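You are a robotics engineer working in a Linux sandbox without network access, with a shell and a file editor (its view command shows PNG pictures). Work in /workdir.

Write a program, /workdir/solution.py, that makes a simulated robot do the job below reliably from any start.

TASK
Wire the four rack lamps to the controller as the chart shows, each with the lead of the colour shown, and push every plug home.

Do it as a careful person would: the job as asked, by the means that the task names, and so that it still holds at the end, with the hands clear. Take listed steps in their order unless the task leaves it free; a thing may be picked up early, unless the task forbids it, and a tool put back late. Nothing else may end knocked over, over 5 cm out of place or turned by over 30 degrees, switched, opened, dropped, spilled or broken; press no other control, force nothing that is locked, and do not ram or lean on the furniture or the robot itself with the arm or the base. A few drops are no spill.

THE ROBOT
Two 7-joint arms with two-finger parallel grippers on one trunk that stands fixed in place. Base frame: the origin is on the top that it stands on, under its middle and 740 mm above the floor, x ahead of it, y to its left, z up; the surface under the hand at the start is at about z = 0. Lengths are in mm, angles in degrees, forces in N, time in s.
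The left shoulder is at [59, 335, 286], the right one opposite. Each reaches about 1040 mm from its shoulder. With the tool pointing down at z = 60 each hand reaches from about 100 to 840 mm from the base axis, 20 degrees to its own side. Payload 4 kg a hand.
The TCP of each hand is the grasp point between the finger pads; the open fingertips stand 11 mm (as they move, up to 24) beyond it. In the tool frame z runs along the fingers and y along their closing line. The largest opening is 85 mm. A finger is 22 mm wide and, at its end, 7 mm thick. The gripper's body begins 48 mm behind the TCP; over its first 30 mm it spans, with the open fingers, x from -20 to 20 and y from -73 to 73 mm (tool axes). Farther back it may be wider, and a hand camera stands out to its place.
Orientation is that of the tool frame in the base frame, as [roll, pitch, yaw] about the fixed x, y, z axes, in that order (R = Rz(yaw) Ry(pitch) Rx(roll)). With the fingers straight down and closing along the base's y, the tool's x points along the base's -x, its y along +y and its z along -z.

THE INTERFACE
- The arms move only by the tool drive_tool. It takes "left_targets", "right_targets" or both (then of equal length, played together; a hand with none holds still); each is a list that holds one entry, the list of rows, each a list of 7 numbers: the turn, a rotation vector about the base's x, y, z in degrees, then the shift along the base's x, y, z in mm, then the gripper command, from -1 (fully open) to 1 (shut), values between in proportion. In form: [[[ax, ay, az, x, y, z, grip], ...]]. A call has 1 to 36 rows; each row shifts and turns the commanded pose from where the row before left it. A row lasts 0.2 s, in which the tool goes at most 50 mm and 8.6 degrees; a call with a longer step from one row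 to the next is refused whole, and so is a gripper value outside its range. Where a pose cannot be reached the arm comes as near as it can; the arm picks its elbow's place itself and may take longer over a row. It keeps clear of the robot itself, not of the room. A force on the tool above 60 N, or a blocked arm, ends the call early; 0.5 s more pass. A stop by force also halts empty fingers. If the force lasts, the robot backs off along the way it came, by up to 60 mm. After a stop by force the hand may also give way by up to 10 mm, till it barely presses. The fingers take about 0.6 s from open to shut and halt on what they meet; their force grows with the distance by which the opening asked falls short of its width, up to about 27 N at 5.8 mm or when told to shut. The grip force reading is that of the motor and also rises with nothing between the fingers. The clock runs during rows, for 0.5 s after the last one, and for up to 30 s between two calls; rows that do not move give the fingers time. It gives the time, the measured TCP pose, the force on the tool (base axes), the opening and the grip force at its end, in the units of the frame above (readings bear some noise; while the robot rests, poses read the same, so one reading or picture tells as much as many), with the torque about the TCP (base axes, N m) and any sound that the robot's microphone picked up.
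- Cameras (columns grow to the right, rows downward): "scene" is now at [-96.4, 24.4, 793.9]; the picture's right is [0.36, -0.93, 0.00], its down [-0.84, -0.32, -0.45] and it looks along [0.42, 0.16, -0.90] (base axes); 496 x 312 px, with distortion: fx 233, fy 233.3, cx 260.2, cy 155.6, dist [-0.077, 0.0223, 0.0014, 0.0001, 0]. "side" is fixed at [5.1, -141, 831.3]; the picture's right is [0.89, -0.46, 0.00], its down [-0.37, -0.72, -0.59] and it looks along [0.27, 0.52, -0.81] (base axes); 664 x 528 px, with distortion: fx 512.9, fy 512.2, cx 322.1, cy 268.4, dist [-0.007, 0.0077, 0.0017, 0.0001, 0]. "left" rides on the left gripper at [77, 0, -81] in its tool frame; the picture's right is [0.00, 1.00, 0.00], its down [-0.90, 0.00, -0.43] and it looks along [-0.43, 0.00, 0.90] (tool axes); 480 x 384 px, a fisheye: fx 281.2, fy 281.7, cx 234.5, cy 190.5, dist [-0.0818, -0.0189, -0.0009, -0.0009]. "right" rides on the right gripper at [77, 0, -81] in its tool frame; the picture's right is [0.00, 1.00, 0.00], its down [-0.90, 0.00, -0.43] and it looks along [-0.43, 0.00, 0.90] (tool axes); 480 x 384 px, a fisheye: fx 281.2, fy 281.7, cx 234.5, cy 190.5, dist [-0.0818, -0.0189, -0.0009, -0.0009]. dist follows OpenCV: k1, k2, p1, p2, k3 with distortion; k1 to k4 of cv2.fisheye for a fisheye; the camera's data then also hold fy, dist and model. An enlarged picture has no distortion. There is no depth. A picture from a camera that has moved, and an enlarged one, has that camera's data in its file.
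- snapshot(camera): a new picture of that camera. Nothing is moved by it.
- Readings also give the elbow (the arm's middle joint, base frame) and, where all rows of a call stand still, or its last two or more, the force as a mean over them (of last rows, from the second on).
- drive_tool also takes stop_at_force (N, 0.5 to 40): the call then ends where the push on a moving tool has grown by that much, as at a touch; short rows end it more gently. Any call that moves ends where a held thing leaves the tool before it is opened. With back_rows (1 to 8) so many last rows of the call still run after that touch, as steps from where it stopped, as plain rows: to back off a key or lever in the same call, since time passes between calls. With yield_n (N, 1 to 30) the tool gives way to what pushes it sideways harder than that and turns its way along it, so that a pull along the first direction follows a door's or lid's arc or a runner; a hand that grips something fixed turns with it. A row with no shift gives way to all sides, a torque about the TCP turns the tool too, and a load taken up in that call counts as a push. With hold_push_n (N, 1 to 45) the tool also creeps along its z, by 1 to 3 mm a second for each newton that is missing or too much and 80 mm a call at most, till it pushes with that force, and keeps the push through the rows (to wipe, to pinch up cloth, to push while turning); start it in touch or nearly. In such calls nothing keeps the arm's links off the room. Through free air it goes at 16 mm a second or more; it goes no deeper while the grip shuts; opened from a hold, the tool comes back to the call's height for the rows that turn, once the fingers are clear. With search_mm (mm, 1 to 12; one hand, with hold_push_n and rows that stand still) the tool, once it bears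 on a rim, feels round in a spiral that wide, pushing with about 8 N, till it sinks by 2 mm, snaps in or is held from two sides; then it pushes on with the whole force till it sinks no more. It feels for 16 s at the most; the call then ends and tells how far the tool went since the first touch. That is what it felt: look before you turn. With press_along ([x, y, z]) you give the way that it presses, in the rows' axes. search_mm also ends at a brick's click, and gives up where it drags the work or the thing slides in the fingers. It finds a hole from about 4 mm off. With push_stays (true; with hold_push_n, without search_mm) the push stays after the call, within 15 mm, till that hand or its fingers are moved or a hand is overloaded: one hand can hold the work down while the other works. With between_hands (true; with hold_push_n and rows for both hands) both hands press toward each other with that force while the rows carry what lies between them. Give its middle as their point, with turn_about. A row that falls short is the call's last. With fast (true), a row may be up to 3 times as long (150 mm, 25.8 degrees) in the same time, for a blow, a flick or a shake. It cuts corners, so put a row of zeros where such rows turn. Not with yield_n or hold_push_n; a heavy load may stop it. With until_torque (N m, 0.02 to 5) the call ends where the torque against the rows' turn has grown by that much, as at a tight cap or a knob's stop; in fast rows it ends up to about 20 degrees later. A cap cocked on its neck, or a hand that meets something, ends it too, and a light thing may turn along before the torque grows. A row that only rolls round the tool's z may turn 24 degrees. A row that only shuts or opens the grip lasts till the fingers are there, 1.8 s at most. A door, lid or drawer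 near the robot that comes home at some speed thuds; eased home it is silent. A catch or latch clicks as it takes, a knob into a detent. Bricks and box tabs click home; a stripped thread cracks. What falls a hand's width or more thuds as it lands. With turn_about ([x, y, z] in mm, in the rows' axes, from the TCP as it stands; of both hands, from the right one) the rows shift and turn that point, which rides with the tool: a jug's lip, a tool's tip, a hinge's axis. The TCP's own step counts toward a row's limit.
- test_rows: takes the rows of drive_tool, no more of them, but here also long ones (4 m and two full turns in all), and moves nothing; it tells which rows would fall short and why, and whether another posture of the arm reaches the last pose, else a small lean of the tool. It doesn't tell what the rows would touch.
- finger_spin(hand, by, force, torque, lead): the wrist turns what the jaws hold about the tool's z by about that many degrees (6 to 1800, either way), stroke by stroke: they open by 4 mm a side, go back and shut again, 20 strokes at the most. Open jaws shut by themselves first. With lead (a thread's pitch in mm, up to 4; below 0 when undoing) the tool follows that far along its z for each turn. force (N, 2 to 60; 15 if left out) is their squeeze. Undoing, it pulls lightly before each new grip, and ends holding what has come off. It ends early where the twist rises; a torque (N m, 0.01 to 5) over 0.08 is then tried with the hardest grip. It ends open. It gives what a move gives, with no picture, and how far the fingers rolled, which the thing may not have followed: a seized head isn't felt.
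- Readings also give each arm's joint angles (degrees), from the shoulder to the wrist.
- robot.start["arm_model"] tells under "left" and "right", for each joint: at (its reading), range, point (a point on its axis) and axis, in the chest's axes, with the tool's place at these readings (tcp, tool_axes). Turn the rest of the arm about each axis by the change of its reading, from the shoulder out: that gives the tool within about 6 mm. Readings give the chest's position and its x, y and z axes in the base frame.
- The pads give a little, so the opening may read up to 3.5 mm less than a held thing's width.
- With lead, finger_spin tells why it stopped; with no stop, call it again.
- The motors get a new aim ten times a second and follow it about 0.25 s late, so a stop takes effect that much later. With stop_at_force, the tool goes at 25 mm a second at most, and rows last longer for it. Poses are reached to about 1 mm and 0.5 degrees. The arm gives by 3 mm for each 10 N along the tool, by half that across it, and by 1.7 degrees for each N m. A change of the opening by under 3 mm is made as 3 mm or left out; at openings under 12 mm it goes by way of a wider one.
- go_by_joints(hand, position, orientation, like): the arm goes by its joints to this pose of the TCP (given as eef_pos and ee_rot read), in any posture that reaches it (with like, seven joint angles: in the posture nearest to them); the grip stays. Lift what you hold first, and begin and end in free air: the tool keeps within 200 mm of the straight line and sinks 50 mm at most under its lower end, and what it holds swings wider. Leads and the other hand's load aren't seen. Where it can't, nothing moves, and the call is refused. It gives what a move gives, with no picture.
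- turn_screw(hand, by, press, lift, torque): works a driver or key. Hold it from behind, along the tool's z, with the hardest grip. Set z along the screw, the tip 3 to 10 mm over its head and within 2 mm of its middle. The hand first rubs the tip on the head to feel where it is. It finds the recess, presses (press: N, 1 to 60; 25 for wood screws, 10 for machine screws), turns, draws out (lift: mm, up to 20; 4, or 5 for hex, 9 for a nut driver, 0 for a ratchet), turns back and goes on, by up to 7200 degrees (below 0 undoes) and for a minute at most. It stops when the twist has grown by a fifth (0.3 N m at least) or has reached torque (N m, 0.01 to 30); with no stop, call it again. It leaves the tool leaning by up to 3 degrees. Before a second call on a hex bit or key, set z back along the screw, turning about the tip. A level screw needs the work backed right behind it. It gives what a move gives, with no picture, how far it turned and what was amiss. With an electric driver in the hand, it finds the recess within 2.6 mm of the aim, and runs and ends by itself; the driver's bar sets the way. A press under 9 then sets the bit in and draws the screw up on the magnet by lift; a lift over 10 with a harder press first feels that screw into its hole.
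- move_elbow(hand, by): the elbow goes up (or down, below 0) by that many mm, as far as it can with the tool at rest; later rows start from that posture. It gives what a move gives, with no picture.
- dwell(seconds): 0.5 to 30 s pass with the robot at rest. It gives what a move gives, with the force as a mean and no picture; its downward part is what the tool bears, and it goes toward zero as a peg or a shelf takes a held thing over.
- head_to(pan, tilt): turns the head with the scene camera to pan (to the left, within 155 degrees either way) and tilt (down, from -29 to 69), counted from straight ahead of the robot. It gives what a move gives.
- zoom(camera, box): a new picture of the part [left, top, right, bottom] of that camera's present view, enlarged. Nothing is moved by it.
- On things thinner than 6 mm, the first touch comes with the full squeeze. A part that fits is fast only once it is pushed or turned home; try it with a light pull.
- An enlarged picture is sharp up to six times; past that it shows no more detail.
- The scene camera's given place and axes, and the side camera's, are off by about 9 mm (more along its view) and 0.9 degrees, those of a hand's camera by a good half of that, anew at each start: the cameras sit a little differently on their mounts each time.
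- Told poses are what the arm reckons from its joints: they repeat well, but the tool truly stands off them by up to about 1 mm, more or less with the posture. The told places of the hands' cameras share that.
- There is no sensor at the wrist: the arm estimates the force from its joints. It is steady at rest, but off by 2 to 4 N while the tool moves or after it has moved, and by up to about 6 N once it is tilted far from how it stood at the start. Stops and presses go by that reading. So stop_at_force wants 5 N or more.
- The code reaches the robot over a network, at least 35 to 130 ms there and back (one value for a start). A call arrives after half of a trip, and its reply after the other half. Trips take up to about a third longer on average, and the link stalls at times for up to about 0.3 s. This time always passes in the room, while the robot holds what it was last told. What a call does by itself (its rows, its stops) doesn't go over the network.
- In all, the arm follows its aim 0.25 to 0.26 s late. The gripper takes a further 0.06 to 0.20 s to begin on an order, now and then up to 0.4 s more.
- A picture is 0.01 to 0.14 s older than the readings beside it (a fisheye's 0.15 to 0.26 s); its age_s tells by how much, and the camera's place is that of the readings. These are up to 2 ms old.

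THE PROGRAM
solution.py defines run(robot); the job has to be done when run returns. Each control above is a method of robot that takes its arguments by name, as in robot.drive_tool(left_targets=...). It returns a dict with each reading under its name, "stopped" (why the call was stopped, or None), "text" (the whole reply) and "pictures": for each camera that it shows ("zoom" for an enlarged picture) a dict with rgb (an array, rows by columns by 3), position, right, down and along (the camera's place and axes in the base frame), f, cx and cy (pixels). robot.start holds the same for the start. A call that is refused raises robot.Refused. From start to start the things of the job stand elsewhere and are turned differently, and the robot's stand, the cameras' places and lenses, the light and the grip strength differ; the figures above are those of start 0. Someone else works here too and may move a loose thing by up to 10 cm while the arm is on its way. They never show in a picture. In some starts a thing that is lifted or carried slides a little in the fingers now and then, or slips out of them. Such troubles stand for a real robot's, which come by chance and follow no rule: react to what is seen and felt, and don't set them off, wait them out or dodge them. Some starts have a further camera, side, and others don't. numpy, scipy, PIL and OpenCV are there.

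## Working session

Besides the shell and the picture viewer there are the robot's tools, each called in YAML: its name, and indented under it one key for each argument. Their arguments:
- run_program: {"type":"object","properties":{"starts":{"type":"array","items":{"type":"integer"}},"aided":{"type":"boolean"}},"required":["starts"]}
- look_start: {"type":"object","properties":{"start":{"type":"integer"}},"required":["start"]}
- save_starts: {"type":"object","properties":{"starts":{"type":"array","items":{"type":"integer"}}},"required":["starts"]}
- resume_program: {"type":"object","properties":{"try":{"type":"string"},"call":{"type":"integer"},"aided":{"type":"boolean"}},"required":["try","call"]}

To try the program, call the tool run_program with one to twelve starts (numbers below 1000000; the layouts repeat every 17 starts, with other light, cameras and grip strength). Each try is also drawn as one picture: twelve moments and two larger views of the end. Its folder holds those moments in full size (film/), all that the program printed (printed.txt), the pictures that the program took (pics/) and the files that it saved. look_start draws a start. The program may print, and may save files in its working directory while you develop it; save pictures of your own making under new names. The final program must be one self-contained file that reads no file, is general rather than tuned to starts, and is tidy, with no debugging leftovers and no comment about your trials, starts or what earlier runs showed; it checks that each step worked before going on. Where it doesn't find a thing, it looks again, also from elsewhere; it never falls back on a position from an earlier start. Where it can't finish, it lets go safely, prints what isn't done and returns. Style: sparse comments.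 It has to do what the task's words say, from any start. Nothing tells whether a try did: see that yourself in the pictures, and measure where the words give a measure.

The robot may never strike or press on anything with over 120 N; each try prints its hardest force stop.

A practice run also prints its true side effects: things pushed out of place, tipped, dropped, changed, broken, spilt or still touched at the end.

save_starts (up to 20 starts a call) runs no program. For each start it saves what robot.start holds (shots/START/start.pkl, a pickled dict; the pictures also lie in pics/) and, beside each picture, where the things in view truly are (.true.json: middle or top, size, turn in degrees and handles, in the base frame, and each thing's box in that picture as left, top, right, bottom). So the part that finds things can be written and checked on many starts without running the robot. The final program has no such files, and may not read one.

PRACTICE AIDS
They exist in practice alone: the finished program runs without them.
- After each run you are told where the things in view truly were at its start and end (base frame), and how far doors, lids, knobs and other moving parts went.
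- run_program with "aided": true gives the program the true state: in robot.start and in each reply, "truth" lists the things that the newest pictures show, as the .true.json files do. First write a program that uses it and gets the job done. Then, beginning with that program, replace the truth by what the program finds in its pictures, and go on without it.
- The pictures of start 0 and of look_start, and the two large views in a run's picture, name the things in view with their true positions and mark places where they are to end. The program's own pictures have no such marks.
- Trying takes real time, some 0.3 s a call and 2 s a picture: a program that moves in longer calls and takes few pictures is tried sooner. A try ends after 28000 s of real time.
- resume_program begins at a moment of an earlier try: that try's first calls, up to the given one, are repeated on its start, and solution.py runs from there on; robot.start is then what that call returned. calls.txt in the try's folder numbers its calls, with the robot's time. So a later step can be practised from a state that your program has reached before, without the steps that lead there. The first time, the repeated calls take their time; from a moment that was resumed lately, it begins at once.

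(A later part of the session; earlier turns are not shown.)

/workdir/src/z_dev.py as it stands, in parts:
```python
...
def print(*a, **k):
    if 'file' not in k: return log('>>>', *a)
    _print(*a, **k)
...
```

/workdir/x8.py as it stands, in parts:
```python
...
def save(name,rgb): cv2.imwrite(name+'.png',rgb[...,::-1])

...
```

run_program:
  starts: [105,106,107,108,109,110,111,112,113,114,115,116]

```text
start 105: the program ran to its end; ended at 2263 s after 1006 calls; force stops 0; side effects: none; picture: runs/025_start105/film.png
truly, at the start (base frame, mm): red lead middle [314.0, -222.0, 3.0]; red plug middle [213.0, -92.0, 7.0], turned 30.0 degrees; red plug middle [250.0, -71.0, 7.0], turned 30.0 degrees; yellow lead middle [231.0, 254.0, 4.0]; yellow plug middle [182.0, 100.0, 7.0], turned 168.0 degrees; yellow plug middle [222.0, 88.0, 7.0], turned 173.0 degrees; blue lead middle [225.0, -103.0, 5.0]; blue plug middle [289.0, 45.0, 7.0], turned -30.0 degrees; blue plug middle [325.0, 24.0, 7.0], turned -30.0 degrees; green lead middle [303.0, 290.0, 4.0]; green plug middle [335.0, 129.0, 7.0], turned -169.0 degrees; green plug middle [375.0, 143.0, 7.0], turned -162.0 degrees; wiring chart middle [620.0, 117.0, 133.0], turned -89.0 degrees; thumb nut middle [453.0, -374.0, 8.0], turned 0.0 degrees
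truly, at the end (base frame, mm): red lead middle [259.0, 207.0, 21.0]; red plug middle [407.0, 127.0, 45.0], turned -90.0 degrees; red plug middle [408.0, 260.0, 45.0], turned -90.0 degrees; yellow lead middle [275.0, -34.0, 27.0]; yellow plug middle [407.0, -150.0, 45.0], turned 90.0 degrees; yellow plug middle [408.0, 79.0, 45.0], turned -90.0 degrees; blue lead middle [272.0, 200.0, 24.0]; blue plug middle [408.0, 385.0, 45.0], turned -90.0 degrees; blue plug middle [408.0, 31.0, 45.0], turned -90.0 degrees; green lead middle [260.0, -139.0, 23.0]; green plug middle [407.0, -17.0, 45.0], turned 90.0 degrees; green plug middle [408.0, -275.0, 45.0], turned 90.0 degrees; thumb nut middle [443.0, -431.0, 8.0], turned 0.0 degrees; thumb nut middle [453.0, -374.0, 8.0], turned 0.0 degrees; thumb nut middle [453.0, -488.0, 8.0], turned 0.0 degrees; steel roller middle [311.0, -415.0, 26.0], turned -90.0 degrees
Setback: the red plug does not go into port 1 from the left.
Setback: the red plug lies on its side.
Setback: no grasp of the red lead stands up to a close look.
Setback: the lead caught on something.
Setback: the lead caught on something.
Setback: the lead caught on something.
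Setback: the yellow lead cannot be taken anywhere.
Setback: the yellow lead is not where it was.
Setback: the lead caught on something.
Setback: the yellow lead cannot be taken anywhere.
Setback: the yellow lead cannot be taken anywhere.
Setback: the yellow lead cannot be taken anywhere.
Setback: the yellow lead cannot be taken anywhere.
Setback: the yellow lead cannot be taken anywhere.
Setback: the yellow lead cannot be taken anywhere.
Setback: the yellow plug lies on its side.
Setback: the yellow plug lies on its side.
Setback: the yellow plug lies on its side.
Setback: the yellow plug lies on its side.

start 106: the program ran to its end; ended at 885 s after 409 calls; force stops 0; side effects: none; picture: runs/025_start106/film.png
truly, at the start (base frame, mm): red lead middle [140.0, -95.0, 3.0]; red plug middle [179.0, 65.0, 7.0], turned -21.0 degrees; red plug middle [219.0, 50.0, 7.0], turned -21.0 degrees; yellow lead middle [261.0, 356.0, 3.0]; yellow plug middle [238.0, 194.0, 7.0], turned 179.0 degrees; yellow plug middle [280.0, 194.0, 7.0], turned 179.0 degrees; blue lead middle [348.0, -208.0, 3.0]; blue plug middle [370.0, -49.0, 7.0], turned -7.0 degrees; blue plug middle [411.0, -54.0, 7.0], turned -7.0 degrees; green lead middle [337.0, 344.0, 3.0]; green plug middle [330.0, 180.0, 7.0], turned -175.0 degrees; green plug middle [372.0, 184.0, 7.0], turned -175.0 degrees; wiring chart middle [603.0, 95.0, 133.0], turned -90.0 degrees
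truly, at the end (base frame, mm): red lead middle [250.0, 248.0, 17.0]; red plug middle [407.0, 310.0, 45.0], turned -90.0 degrees; red plug middle [407.0, 177.0, 45.0], turned -90.0 degrees; yellow lead middle [257.0, 15.0, 19.0]; yellow plug middle [407.0, -100.0, 45.0], turned -90.0 degrees; yellow plug middle [408.0, 129.0, 45.0], turned -90.0 degrees; blue lead middle [275.0, 259.0, 21.0]; blue plug middle [407.0, 435.0, 45.0], turned -90.0 degrees; blue plug middle [407.0, 81.0, 45.0], turned -90.0 degrees; green lead middle [275.0, -97.0, 21.0]; green plug middle [408.0, 33.0, 45.0], turned -90.0 degrees; green plug middle [407.0, -225.0, 45.0], turned -90.0 degrees; thumb nut middle [453.0, -438.0, 8.0], turned 0.0 degrees; thumb nut middle [443.0, -381.0, 8.0], turned 0.0 degrees; thumb nut middle [443.0, -495.0, 8.0], turned 0.0 degrees; red roller middle [311.0, -425.0, 26.0], turned -90.0 degrees

start 107: the program ran to its end; ended at 892 s after 414 calls; force stops 0; side effects: none; picture: runs/025_start107/film.png
truly, at the start (base frame, mm): red lead middle [134.0, -76.0, 3.0]; red plug middle [189.0, 79.0, 7.0], turned -27.0 degrees; red plug middle [227.0, 59.0, 7.0], turned -27.0 degrees; yellow lead middle [234.0, 313.0, 3.0]; yellow plug middle [217.0, 158.0, 7.0], turned -164.0 degrees; yellow plug middle [259.0, 146.0, 7.0], turned 176.0 degrees; blue lead middle [368.0, -208.0, 3.0]; blue plug middle [366.0, -48.0, 7.0], turned 3.0 degrees; blue plug middle [408.0, -46.0, 7.0], turned 3.0 degrees; green lead middle [256.0, 392.0, 5.0]; green plug middle [312.0, 237.0, 7.0], turned -148.0 degrees; green plug middle [349.0, 257.0, 7.0], turned -154.0 degrees; wiring chart middle [632.0, 118.0, 133.0], turned -93.0 degrees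; thumb nut middle [453.0, -324.0, 8.0], turned 0.0 degrees
truly, at the end (base frame, mm): red lead middle [249.0, 242.0, 19.0]; red plug middle [407.0, 310.0, 45.0], turned -90.0 degrees; red plug middle [407.0, 177.0, 45.0], turned -90.0 degrees; yellow lead middle [257.0, 17.0, 18.0]; yellow plug middle [407.0, -100.0, 45.0], turned -90.0 degrees; yellow plug middle [408.0, 129.0, 45.0], turned -90.0 degrees; blue lead middle [279.0, 261.0, 19.0]; blue plug middle [407.0, 435.0, 45.0], turned -90.0 degrees; blue plug middle [407.0, 81.0, 45.0], turned -90.0 degrees; green lead middle [260.0, -92.0, 20.0]; green plug middle [407.0, -225.0, 45.0], turned -90.0 degrees; green plug middle [407.0, 33.0, 45.0], turned -90.0 degrees; thumb nut middle [453.0, -438.0, 8.0], turned 0.0 degrees; thumb nut middle [443.0, -381.0, 8.0], turned 0.0 degrees; thumb nut middle [443.0, -495.0, 8.0], turned 0.0 degrees; red roller middle [311.0, -425.0, 26.0], turned -90.0 degrees
Setback: the lead slipped out of the fingers.

start 108: the program ran to its end; ended at 767 s after 373 calls; force stops 0; side effects: none; picture: runs/025_start108/film.png
truly, at the start (base frame, mm): red lead middle [243.0, -137.0, 3.0]; red plug middle [226.0, 25.0, 7.0], turned 0.0 degrees; red plug middle [268.0, 25.0, 7.0], turned -4.0 degrees; yellow lead middle [169.0, 373.0, 3.0]; yellow plug middle [227.0, 220.0, 7.0], turned -152.0 degrees; yellow plug middle [264.0, 239.0, 7.0], turned -152.0 degrees; blue lead middle [306.0, -170.0, 4.0]; blue plug middle [344.0, -10.0, 7.0], turned -16.0 degrees; blue plug middle [378.0, -24.0, 7.0], turned -24.0 degrees; green lead middle [395.0, 432.0, 3.0]; green plug middle [365.0, 278.0, 7.0], turned 162.0 degrees; green plug middle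 [405.0, 265.0, 7.0], turned 162.0 degrees; wiring chart middle [630.0, 183.0, 133.0], turned -89.0 degrees
truly, at the end (base frame, mm): red lead middle [312.0, 188.0, 28.0]; red plug middle [407.0, 310.0, 45.0], turned -89.0 degrees; red plug middle [407.0, 177.0, 46.0], turned -90.0 degrees; yellow lead middle [288.0, 82.0, 23.0]; yellow plug middle [407.0, -100.0, 45.0], turned -91.0 degrees; yellow plug middle [407.0, 129.0, 45.0], turned -90.0 degrees; blue lead middle [283.0, 256.0, 21.0]; blue plug middle [407.0, 435.0, 45.0], turned -89.0 degrees; blue plug middle [407.0, 81.0, 45.0], turned -91.0 degrees; green lead middle [262.0, -107.0, 18.0]; green plug middle [408.0, -225.0, 45.0], turned -90.0 degrees; green plug middle [408.0, 33.0, 45.0], turned -90.0 degrees; thumb nut middle [453.0, -438.0, 8.0], turned 0.0 degrees; thumb nut middle [443.0, -381.0, 8.0], turned 0.0 degrees; thumb nut middle [443.0, -495.0, 8.0], turned 0.0 degrees; red roller middle [311.0, -425.0, 26.0], turned -90.0 degrees

start 109: the program ran to its end; ended at 929 s after 448 calls; force stops 0; side effects: none; picture: runs/025_start109/film.png
truly, at the start (base frame, mm): red lead middle [215.0, -288.0, 3.0]; red plug middle [215.0, -123.0, 7.0], turned -8.0 degrees; red plug middle [257.0, -129.0, 7.0], turned -8.0 degrees; yellow lead middle [228.0, 294.0, 4.0]; yellow plug middle [205.0, 128.0, 7.0], turned -179.0 degrees; yellow plug middle [250.0, 134.0, 7.0], turned 176.0 degrees; blue lead middle [358.0, -219.0, 3.0]; blue plug middle [348.0, -56.0, 7.0], turned -4.0 degrees; blue plug middle [390.0, -59.0, 7.0], turned -4.0 degrees; green lead middle [298.0, 217.0, 3.0]; green plug middle [330.0, 57.0, 7.0], turned -166.0 degrees; green plug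 middle [371.0, 69.0, 7.0], turned -159.0 degrees; wiring chart middle [634.0, 91.0, 133.0], turned -88.0 degrees; thumb nut middle [453.0, -424.0, 8.0], turned 0.0 degrees; steel roller middle [311.0, -465.0, 26.0], turned -90.0 degrees; thumb nut middle [443.0, -481.0, 8.0], turned 0.0 degrees
truly, at the end (base frame, mm): red lead middle [250.0, 148.0, 17.0]; red plug middle [407.0, 210.0, 45.0], turned -90.0 degrees; red plug middle [407.0, 77.0, 45.0], turned -90.0 degrees; yellow lead middle [269.0, -88.0, 21.0]; yellow plug middle [407.0, 29.0, 45.0], turned -90.0 degrees; yellow plug middle [407.0, -200.0, 45.0], turned -90.0 degrees; blue lead middle [276.0, 156.0, 21.0]; blue plug middle [407.0, 335.0, 45.0], turned -90.0 degrees; blue plug middle [407.0, -19.0, 45.0], turned -90.0 degrees; green lead middle [270.0, -200.0, 27.0]; green plug middle [407.0, -325.0, 45.0], turned -91.0 degrees; green plug middle [407.0, -67.0, 46.0], turned 90.0 degrees; thumb nut middle [453.0, -424.0, 8.0], turned 0.0 degrees; thumb nut middle [443.0, -481.0, 8.0], turned 0.0 degrees; steel roller middle [311.0, -465.0, 26.0], turned -90.0 degrees; thumb nut middle [453.0, -538.0, 8.0], turned 0.0 degrees
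Setback: the lead slipped out of the fingers.
Setback: the green plug lies on its side.
Setback: the green plug lies on its side.

start 110: the program ran to its end; ended at 868 s after 407 calls; force stops 0; side effects: none; picture: runs/025_start110/film.png
truly, at the start (base frame, mm): red lead middle [258.0, -263.0, 4.0]; red plug middle [231.0, -110.0, 7.0], turned -5.0 degrees; red plug middle [269.0, -92.0, 7.0], turned 5.0 degrees; yellow lead middle [273.0, 172.0, 4.0]; yellow plug middle [184.0, 27.0, 7.0], turned 155.0 degrees; yellow plug middle [229.0, 21.0, 7.0], turned 151.0 degrees; blue lead middle [295.0, -295.0, 5.0]; blue plug middle [331.0, -134.0, 7.0], turned -22.0 degrees; blue plug middle [370.0, -150.0, 7.0], turned -15.0 degrees; green lead middle [271.0, 209.0, 5.0]; green plug middle [280.0, 39.0, 7.0], turned -175.0 degrees; green plug middle [320.0, 59.0, 7.0], turned -176.0 degrees; wiring chart middle [640.0, -23.0, 133.0], turned -88.0 degrees; thumb nut middle [453.0, -424.0, 8.0], turned 0.0 degrees
truly, at the end (base frame, mm): red lead middle [249.0, 144.0, 19.0]; red plug middle [407.0, 210.0, 45.0], turned -90.0 degrees; red plug middle [407.0, 77.0, 45.0], turned -90.0 degrees; yellow lead middle [259.0, -86.0, 19.0]; yellow plug middle [408.0, -200.0, 45.0], turned -90.0 degrees; yellow plug middle [408.0, 29.0, 45.0], turned -90.0 degrees; blue lead middle [274.0, 151.0, 19.0]; blue plug middle [407.0, 335.0, 45.0], turned -90.0 degrees; blue plug middle [407.0, -19.0, 45.0], turned -90.0 degrees; green lead middle [260.0, -193.0, 18.0]; green plug middle [407.0, -325.0, 45.0], turned -90.0 degrees; green plug middle [407.0, -67.0, 45.0], turned -90.0 degrees; thumb nut middle [453.0, -424.0, 8.0], turned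 0.0 degrees; thumb nut middle [443.0, -481.0, 8.0], turned 0.0 degrees; steel roller middle [311.0, -465.0, 26.0], turned -90.0 degrees; thumb nut middle [453.0, -538.0, 8.0], turned 0.0 degrees

start 111: the program ran to its end; ended at 1022 s after 490 calls; force stops 0; side effects: none; picture: runs/025_start111/film.png
truly, at the start (base frame, mm): red lead middle [235.0, -202.0, 4.0]; red plug middle [227.0, -38.0, 7.0], turned -4.0 degrees; red plug middle [265.0, -41.0, 7.0], turned -8.0 degrees; yellow lead middle [301.0, 235.0, 3.0]; yellow plug middle [227.0, 99.0, 7.0], turned 142.0 degrees; yellow plug middle [260.0, 73.0, 7.0], turned 142.0 degrees; blue lead middle [271.0, -183.0, 5.0]; blue plug middle [321.0, -30.0, 7.0], turned -20.0 degrees; blue plug middle [359.0, -42.0, 7.0], turned -23.0 degrees; green lead middle [395.0, 213.0, 3.0]; green plug middle [351.0, 68.0, 7.0], turned 149.0 degrees; green plug middle [388.0, 46.0, 7.0], turned 149.0 degrees; wiring chart middle [630.0, -82.0, 133.0], turned -89.0 degrees; thumb nut middle [453.0, -424.0, 8.0], turned 0.0 degrees; steel roller middle [311.0, -465.0, 26.0], turned -90.0 degrees; thumb nut middle [443.0, -481.0, 8.0], turned 0.0 degrees
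truly, at the end (base frame, mm): red lead middle [249.0, 142.0, 18.0]; red plug middle [407.0, 210.0, 46.0], turned -90.0 degrees; red plug middle [407.0, 77.0, 45.0], turned -89.0 degrees; yellow lead middle [283.0, -26.0, 22.0]; yellow plug middle [407.0, -200.0, 45.0], turned -90.0 degrees; yellow plug middle [407.0, 29.0, 45.0], turned -90.0 degrees; blue lead middle [296.0, 115.0, 22.0]; blue plug middle [407.0, 334.0, 45.0], turned -88.0 degrees; blue plug middle [407.0, -19.0, 45.0], turned -89.0 degrees; green lead middle [263.0, -172.0, 23.0]; green plug middle [408.0, -67.0, 45.0], turned 90.0 degrees; green plug middle [408.0, -325.0, 45.0], turned 90.0 degrees; thumb nut middle [453.0, -424.0, 8.0], turned 0.0 degrees; thumb nut middle [443.0, -481.0, 8.0], turned 0.0 degrees; steel roller middle [311.0, -465.0, 26.0], turned -90.0 degrees; thumb nut middle [453.0, -538.0, 8.0], turned 0.0 degrees
Setback: the fingers met something on their way down.

start 112: the program ran to its end; ended at 892 s after 439 calls; force stops 0; side effects: none; picture: runs/025_start112/film.png
truly, at the start (base frame, mm): red lead middle [232.0, -245.0, 3.0]; red plug middle [213.0, -82.0, 7.0], turned -1.0 degrees; red plug middle [255.0, -83.0, 7.0], turned -1.0 degrees; yellow lead middle [215.0, 191.0, 3.0]; yellow plug middle [185.0, 30.0, 7.0], turned 177.0 degrees; yellow plug middle [227.0, 27.0, 7.0], turned 177.0 degrees; blue lead middle [379.0, -165.0, 3.0]; blue plug middle [340.0, -6.0, 7.0], turned 6.0 degrees; blue plug middle [382.0, -1.0, 7.0], turned 6.0 degrees; green lead middle [285.0, 337.0, 3.0]; green plug middle [317.0, 175.0, 7.0], turned -161.0 degrees; green plug middle [356.0, 189.0, 7.0], turned -161.0 degrees; wiring chart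 middle [620.0, 122.0, 133.0], turned -95.0 degrees; thumb nut middle [453.0, -374.0, 8.0], turned 0.0 degrees
truly, at the end (base frame, mm): red lead middle [250.0, 193.0, 16.0]; red plug middle [407.0, 260.0, 45.0], turned -90.0 degrees; red plug middle [407.0, 127.0, 45.0], turned -90.0 degrees; yellow lead middle [268.0, -66.0, 24.0]; yellow plug middle [407.0, -150.0, 45.0], turned -90.0 degrees; yellow plug middle [407.0, 79.0, 45.0], turned -90.0 degrees; blue lead middle [275.0, 208.0, 22.0]; blue plug middle [407.0, 385.0, 45.0], turned -90.0 degrees; blue plug middle [407.0, 31.0, 45.0], turned -90.0 degrees; green lead middle [260.0, -134.0, 18.0]; green plug middle [407.0, -275.0, 45.0], turned -90.0 degrees; green plug middle [407.0, -17.0, 46.0], turned -90.0 degrees; thumb nut middle [443.0, -431.0, 8.0], turned 0.0 degrees; thumb nut middle [453.0, -374.0, 8.0], turned 0.0 degrees; thumb nut middle [453.0, -488.0, 8.0], turned 0.0 degrees; steel roller middle [311.0, -415.0, 26.0], turned -90.0 degrees
Setback: the yellow plug does not go into lamp 3 from the left.
Setback: the fingers did not close on what they should.

start 113: the program ran to its end; ended at 759 s after 356 calls; force stops 0; side effects: none; picture: runs/025_start113/film.png
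truly, at the start (base frame, mm): red lead middle [117.0, -107.0, 3.0]; red plug middle [182.0, 44.0, 7.0], turned -31.0 degrees; red plug middle [218.0, 23.0, 7.0], turned -31.0 degrees; yellow lead middle [233.0, 324.0, 3.0]; yellow plug middle [197.0, 164.0, 7.0], turned 175.0 degrees; yellow plug middle [238.0, 160.0, 7.0], turned 175.0 degrees; blue lead middle [383.0, -190.0, 3.0]; blue plug middle [315.0, -50.0, 7.0], turned 34.0 degrees; blue plug middle [350.0, -26.0, 7.0], turned 34.0 degrees; green lead middle [377.0, 393.0, 3.0]; green plug middle [375.0, 256.0, 7.0], turned 146.0 degrees; green plug middle [409.0, 232.0, 7.0], turned 146.0 degrees; wiring chart middle [617.0, 135.0, 133.0], turned -93.0 degrees; thumb nut middle [453.0, -324.0, 8.0], turned 0.0 degrees
truly, at the end (base frame, mm): red lead middle [250.0, 245.0, 17.0]; red plug middle [407.0, 310.0, 45.0], turned -90.0 degrees; red plug middle [407.0, 177.0, 45.0], turned -90.0 degrees; yellow lead middle [286.0, 22.0, 24.0]; yellow plug middle [407.0, -100.0, 45.0], turned -91.0 degrees; yellow plug middle [408.0, 129.0, 45.0], turned -90.0 degrees; blue lead middle [276.0, 263.0, 21.0]; blue plug middle [407.0, 435.0, 45.0], turned -90.0 degrees; blue plug middle [407.0, 81.0, 45.0], turned -91.0 degrees; green lead middle [270.0, -133.0, 21.0]; green plug middle [408.0, -225.0, 45.0], turned -90.0 degrees; green plug middle [407.0, 33.0, 45.0], turned -90.0 degrees; thumb nut middle [453.0, -438.0, 8.0], turned 0.0 degrees; thumb nut middle [443.0, -381.0, 8.0], turned 0.0 degrees; thumb nut middle [443.0, -495.0, 8.0], turned 0.0 degrees; red roller middle [311.0, -425.0, 26.0], turned -90.0 degrees

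start 114: the program ran to its end; ended at 809 s after 397 calls; force stops 0; side effects: none; picture: runs/025_start114/film.png
truly, at the start (base frame, mm): red lead middle [171.0, -229.0, 3.0]; red plug middle [200.0, -68.0, 7.0], turned -18.0 degrees; red plug middle [240.0, -80.0, 7.0], turned -18.0 degrees; yellow lead middle [198.0, 260.0, 4.0]; yellow plug middle [207.0, 96.0, 8.0], turned -2.0 degrees; yellow plug middle [241.0, 109.0, 7.0], turned 23.0 degrees; blue lead middle [307.0, -220.0, 3.0]; blue plug middle [367.0, -67.0, 7.0], turned -29.0 degrees; blue plug middle [404.0, -88.0, 7.0], turned -28.0 degrees; green lead middle [288.0, 250.0, 3.0]; green plug middle [326.0, 89.0, 7.0], turned -167.0 degrees; green plug middle [361.0, 106.0, 7.0], turned -157.0 degrees; wiring chart middle [611.0, 6.0, 133.0], turned -88.0 degrees; thumb nut middle [453.0, -424.0, 8.0], turned 0.0 degrees
truly, at the end (base frame, mm): red lead middle [250.0, 152.0, 17.0]; red plug middle [407.0, 210.0, 45.0], turned -90.0 degrees; red plug middle [407.0, 77.0, 45.0], turned -91.0 degrees; yellow lead middle [275.0, -104.0, 31.0]; yellow plug middle [407.0, 29.0, 45.0], turned 90.0 degrees; yellow plug middle [407.0, -200.0, 45.0], turned 89.0 degrees; blue lead middle [275.0, 158.0, 22.0]; blue plug middle [407.0, 335.0, 45.0], turned -90.0 degrees; blue plug middle [407.0, -19.0, 45.0], turned -91.0 degrees; green lead middle [265.0, -176.0, 24.0]; green plug middle [407.0, -67.0, 45.0], turned 90.0 degrees; green plug middle [407.0, -325.0, 45.0], turned -90.0 degrees; thumb nut middle [453.0, -424.0, 8.0], turned 0.0 degrees; thumb nut middle [443.0, -481.0, 8.0], turned 0.0 degrees; steel roller middle [311.0, -465.0, 26.0], turned -90.0 degrees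; thumb nut middle [453.0, -538.0, 8.0], turned 0.0 degrees
Setback: the lead slipped out of the fingers.

start 115: the program ran to its end; ended at 810 s after 391 calls; force stops 0; side effects: none; picture: runs/025_start115/film.png
truly, at the start (base frame, mm): red lead middle [260.0, -180.0, 4.0]; red plug middle [183.0, -35.0, 7.0], turned 20.0 degrees; red plug middle [222.0, -20.0, 7.0], turned 20.0 degrees; yellow lead middle [225.0, 215.0, 3.0]; yellow plug middle [210.0, 51.0, 7.0], turned -178.0 degrees; yellow plug middle [252.0, 53.0, 7.0], turned -178.0 degrees; blue lead middle [296.0, -262.0, 5.0]; blue plug middle [346.0, -108.0, 7.0], turned -26.0 degrees; blue plug middle [383.0, -122.0, 7.0], turned -21.0 degrees; green lead middle [392.0, 177.0, 3.0]; green plug middle [343.0, 28.0, 7.0], turned 155.0 degrees; green plug middle [381.0, 11.0, 7.0], turned 155.0 degrees; wiring chart middle [604.0, -87.0, 133.0], turned -91.0 degrees; thumb nut middle [453.0, -424.0, 8.0], turned 0.0 degrees; steel roller middle [311.0, -465.0, 26.0], turned -90.0 degrees
truly, at the end (base frame, mm): red lead middle [254.0, 168.0, 38.0]; red plug middle [407.0, 210.0, 45.0], turned -91.0 degrees; red plug middle [407.0, 77.0, 45.0], turned 90.0 degrees; yellow lead middle [257.0, -72.0, 21.0]; yellow plug middle [407.0, -200.0, 46.0], turned -90.0 degrees; yellow plug middle [407.0, 29.0, 45.0], turned -90.0 degrees; blue lead middle [281.0, 141.0, 22.0]; blue plug middle [407.0, 335.0, 45.0], turned -90.0 degrees; blue plug middle [407.0, -19.0, 45.0], turned -90.0 degrees; green lead middle [261.0, -209.0, 20.0]; green plug middle [408.0, -325.0, 45.0], turned -90.0 degrees; green plug middle [408.0, -67.0, 45.0], turned -90.0 degrees; thumb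 nut middle [453.0, -424.0, 8.0], turned 0.0 degrees; thumb nut middle [443.0, -481.0, 8.0], turned 0.0 degrees; steel roller middle [311.0, -465.0, 26.0], turned -90.0 degrees; thumb nut middle [453.0, -538.0, 8.0], turned 0.0 degrees

start 116: the program ran to its end; ended at 822 s after 394 calls; force stops 0; side effects: none; picture: runs/025_start116/film.png
truly, at the start (base frame, mm): red lead middle [195.0, -176.0, 3.0]; red plug middle [201.0, -11.0, 7.0], turned -10.0 degrees; red plug middle [243.0, -19.0, 7.0], turned -10.0 degrees; yellow lead middle [343.0, 322.0, 3.0]; yellow plug middle [334.0, 158.0, 7.0], turned -176.0 degrees; yellow plug middle [376.0, 161.0, 7.0], turned -176.0 degrees; blue lead middle [326.0, -296.0, 3.0]; blue plug middle [315.0, -132.0, 7.0], turned -3.0 degrees; blue plug middle [357.0, -135.0, 7.0], turned -3.0 degrees; green lead middle [305.0, 169.0, 4.0]; green plug middle [312.0, 6.0, 7.0], turned -169.0 degrees; green plug middle [353.0, 13.0, 7.0], turned -169.0 degrees; wiring chart middle [630.0, 5.0, 133.0], turned -86.0 degrees; thumb nut middle [453.0, -424.0, 8.0], turned 0.0 degrees
truly, at the end (base frame, mm): red lead middle [250.0, 146.0, 17.0]; red plug middle [407.0, 210.0, 45.0], turned -90.0 degrees; red plug middle [407.0, 77.0, 45.0], turned -91.0 degrees; yellow lead middle [256.0, -87.0, 20.0]; yellow plug middle [407.0, -200.0, 45.0], turned -90.0 degrees; yellow plug middle [407.0, 29.0, 44.0], turned -90.0 degrees; blue lead middle [276.0, 156.0, 21.0]; blue plug middle [407.0, 335.0, 45.0], turned -89.0 degrees; blue plug middle [407.0, -19.0, 45.0], turned -90.0 degrees; green lead middle [259.0, -185.0, 17.0]; green plug middle [407.0, -325.0, 45.0], turned -91.0 degrees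; green plug middle [407.0, -67.0, 45.0], turned -90.0 degrees; thumb nut middle [453.0, -424.0, 8.0], turned 0.0 degrees; thumb nut middle [443.0, -481.0, 8.0], turned 0.0 degrees; steel roller middle [311.0, -465.0, 26.0], turned -90.0 degrees; thumb nut middle [453.0, -538.0, 8.0], turned 0.0 degrees
```

View /workdir/runs/025_start105/film.png

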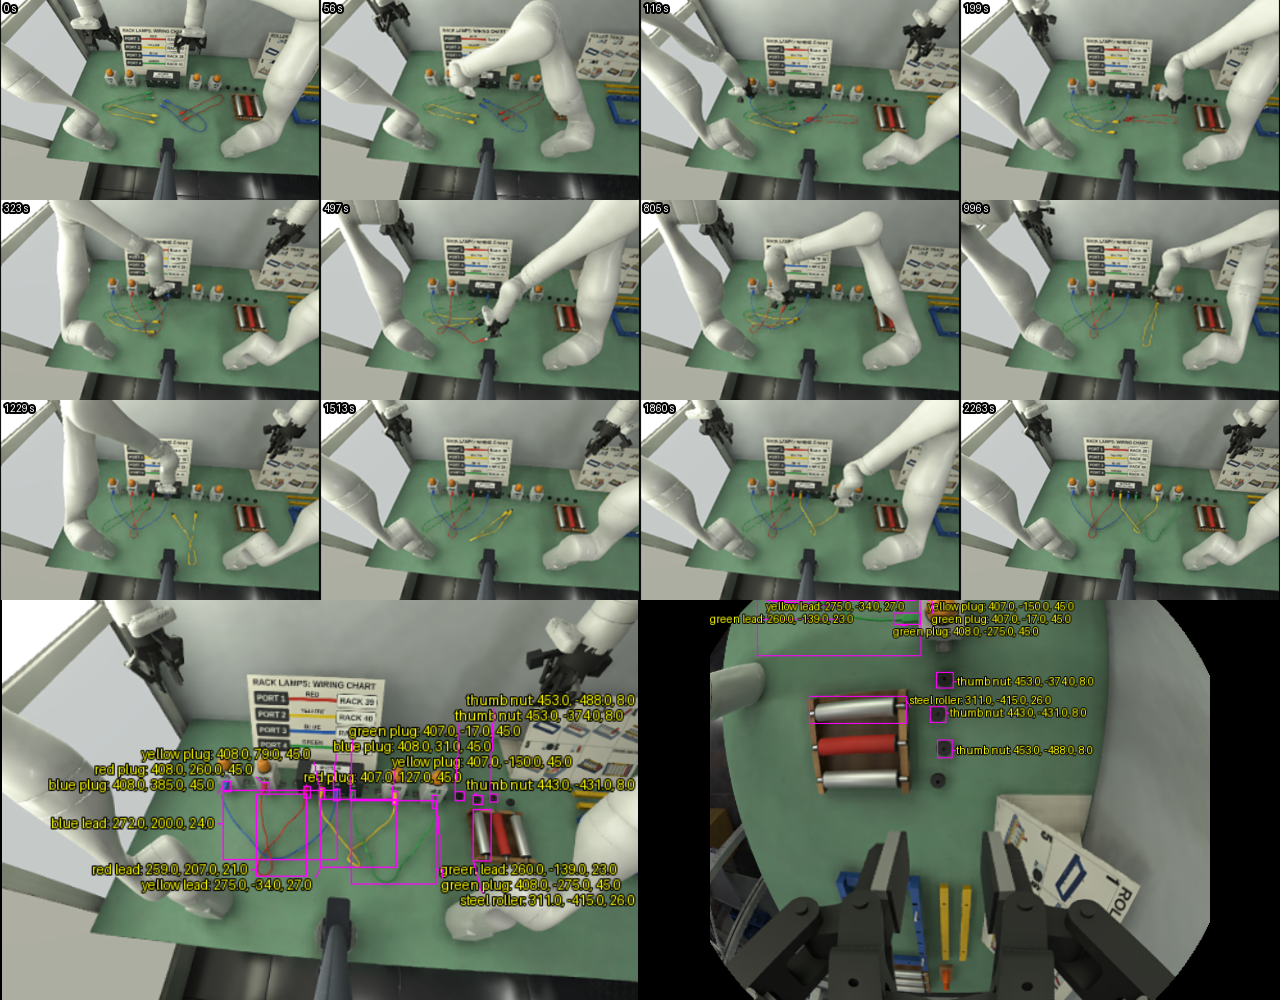

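```bash
cd /workdir && ls runs/025_start105 runs/025_start105/film | head -50; head -5 runs/025_start105/calls.txt; for s in $(seq 105 116); do echo $s $(grep -ci thud runs/025_start$s/calls.txt) $(grep -ci 'pop' runs/025_start$s/calls.txt) $(grep -c 'Not done' runs/025_start$s/printed.txt); done
```

```text
runs/025_start105:
calls.txt
film
film.png
pics
printed.txt
solution.py

runs/025_start105/film:
00_0s.png
01_56s.png
02_116s.png
03_199s.png
04_323s.png
05_497s.png
06_805s.png
07_996s.png
08_1229s.png
09_1513s.png
10_1860s.png
11_2263s.png
1 3.7 s drive_tool
2 7.1 s go_by_joints
3 8.5 s drive_tool
4 8.6 s zoom
5 10.7 s drive_tool
105 0 0 0
106 0 0 0
107 0 0 0
108 0 0 0
109 0 0 0
110 0 0 0
111 0 0 0
112 0 0 0
113 0 0 0
114 0 0 0
115 0 0 0
116 0 0 0
```

```bash
cd /workdir && ls runs/025_start105/pics | head -40 && python3 - <<'P'
import glob
from PIL import Image, ImageDraw
ims=[]
for s in range(105,117):
    f=sorted(glob.glob(f'runs/025_start{s}/film/*.png'))[-1]
    im=Image.open(f).convert('RGB'); ImageDraw.Draw(im).text((3,3),str(s),fill=(255,0,0)); ims.append(im)
w,h=ims[0].size; print(w,h)
M=Image.new('RGB',(3*w,4*h))
for k,im in enumerate(ims): M.paste(im.resize((w,h)),((k%3)*w,(k//3)*h))
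M.save('v/ends025.png')
P
```

```text
000_left.json
000_left.png
000_right.json
000_right.png
000_scene.json
000_scene.png
000_side.json
000_side.png
005_zoom.json
005_zoom.png
007_zoom.json
007_zoom.png
010_zoom.json
010_zoom.png
015_zoom.json
015_zoom.png
017_zoom.json
017_zoom.png
021_zoom.json
021_zoom.png
023_zoom.json
023_zoom.png
028_zoom.json
028_zoom.png
030_zoom.json
030_zoom.png
036_zoom.json
036_zoom.png
038_zoom.json
038_zoom.png
040_zoom.json
040_zoom.png
043_zoom.json
043_zoom.png
045_zoom.json
045_zoom.png
049_zoom.json
049_zoom.png
051_zoom.json
051_zoom.png
640 400
```

View /workdir/v/ends025.png

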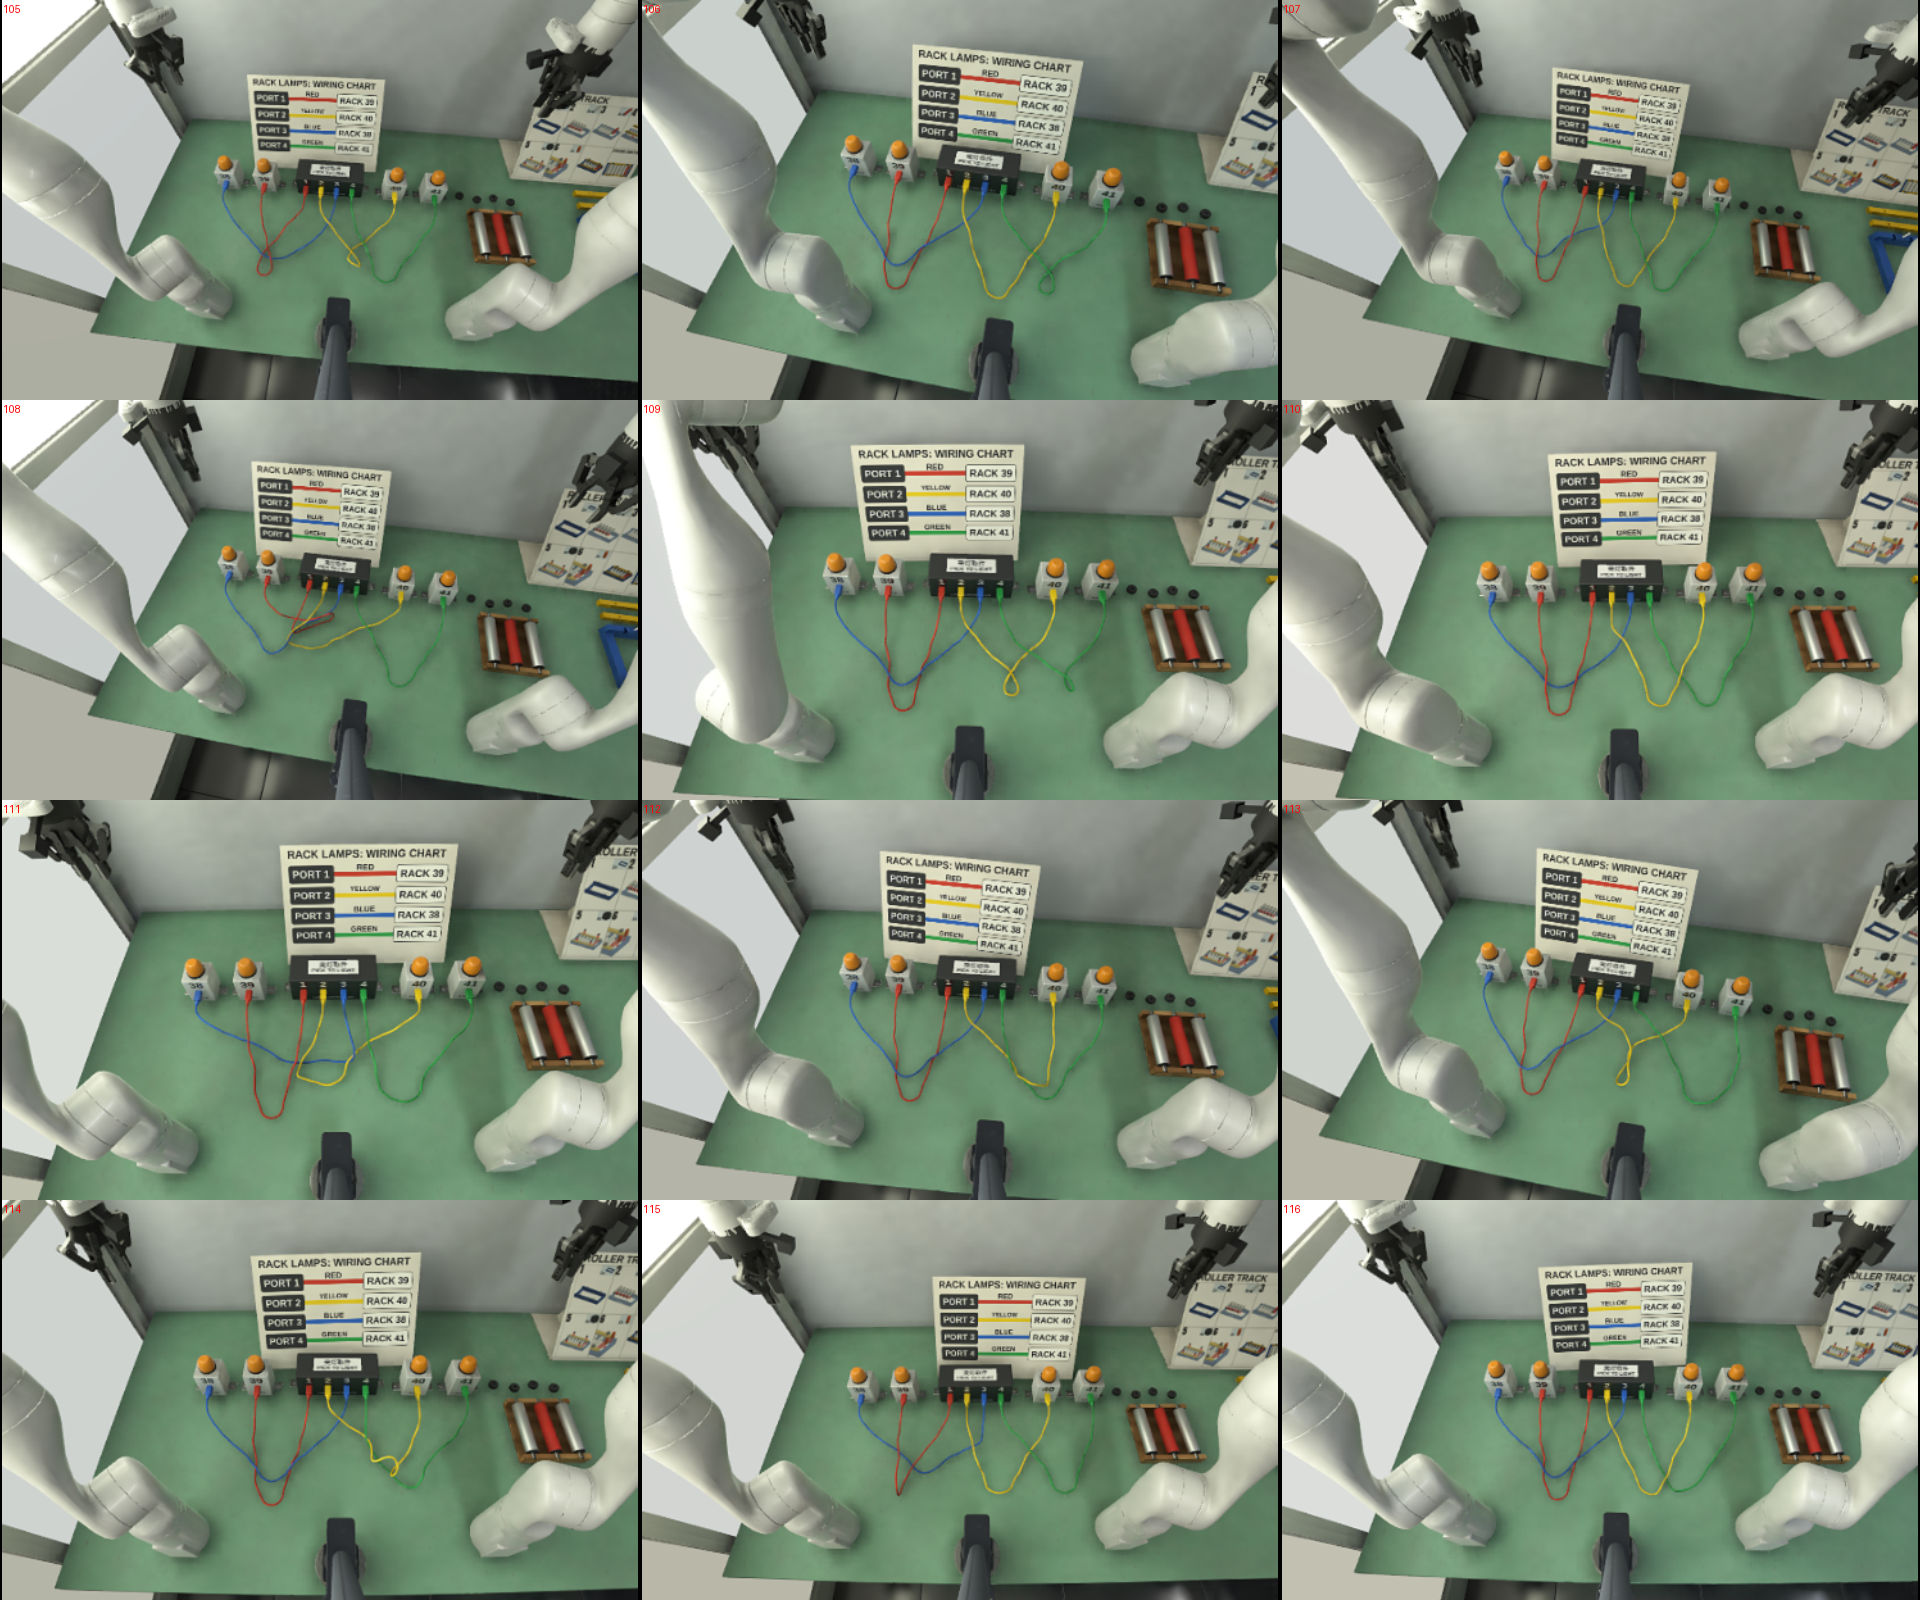

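```bash
cd /workdir && md5sum solution.py runs/025_start116/solution.py && grep -nE "open\(|pickle|#D|truth" solution.py; for s in $(seq 105 116); do echo "$s: $(grep -c Setback runs/025_start$s/printed.txt) setbacks, $(grep -c slipped runs/025_start$s/printed.txt) slips"; done
```

```text
f440a7994bcbf7a992ae7f192b379d74  solution.py
f440a7994bcbf7a992ae7f192b379d74  runs/025_start116/solution.py
105: 19 setbacks, 0 slips
106: 0 setbacks, 0 slips
107: 1 setbacks, 1 slips
108: 0 setbacks, 0 slips
109: 3 setbacks, 1 slips
110: 0 setbacks, 0 slips
111: 1 setbacks, 0 slips
112: 2 setbacks, 0 slips
113: 0 setbacks, 0 slips
114: 1 setbacks, 1 slips
115: 0 setbacks, 0 slips
116: 0 setbacks, 0 slips
```

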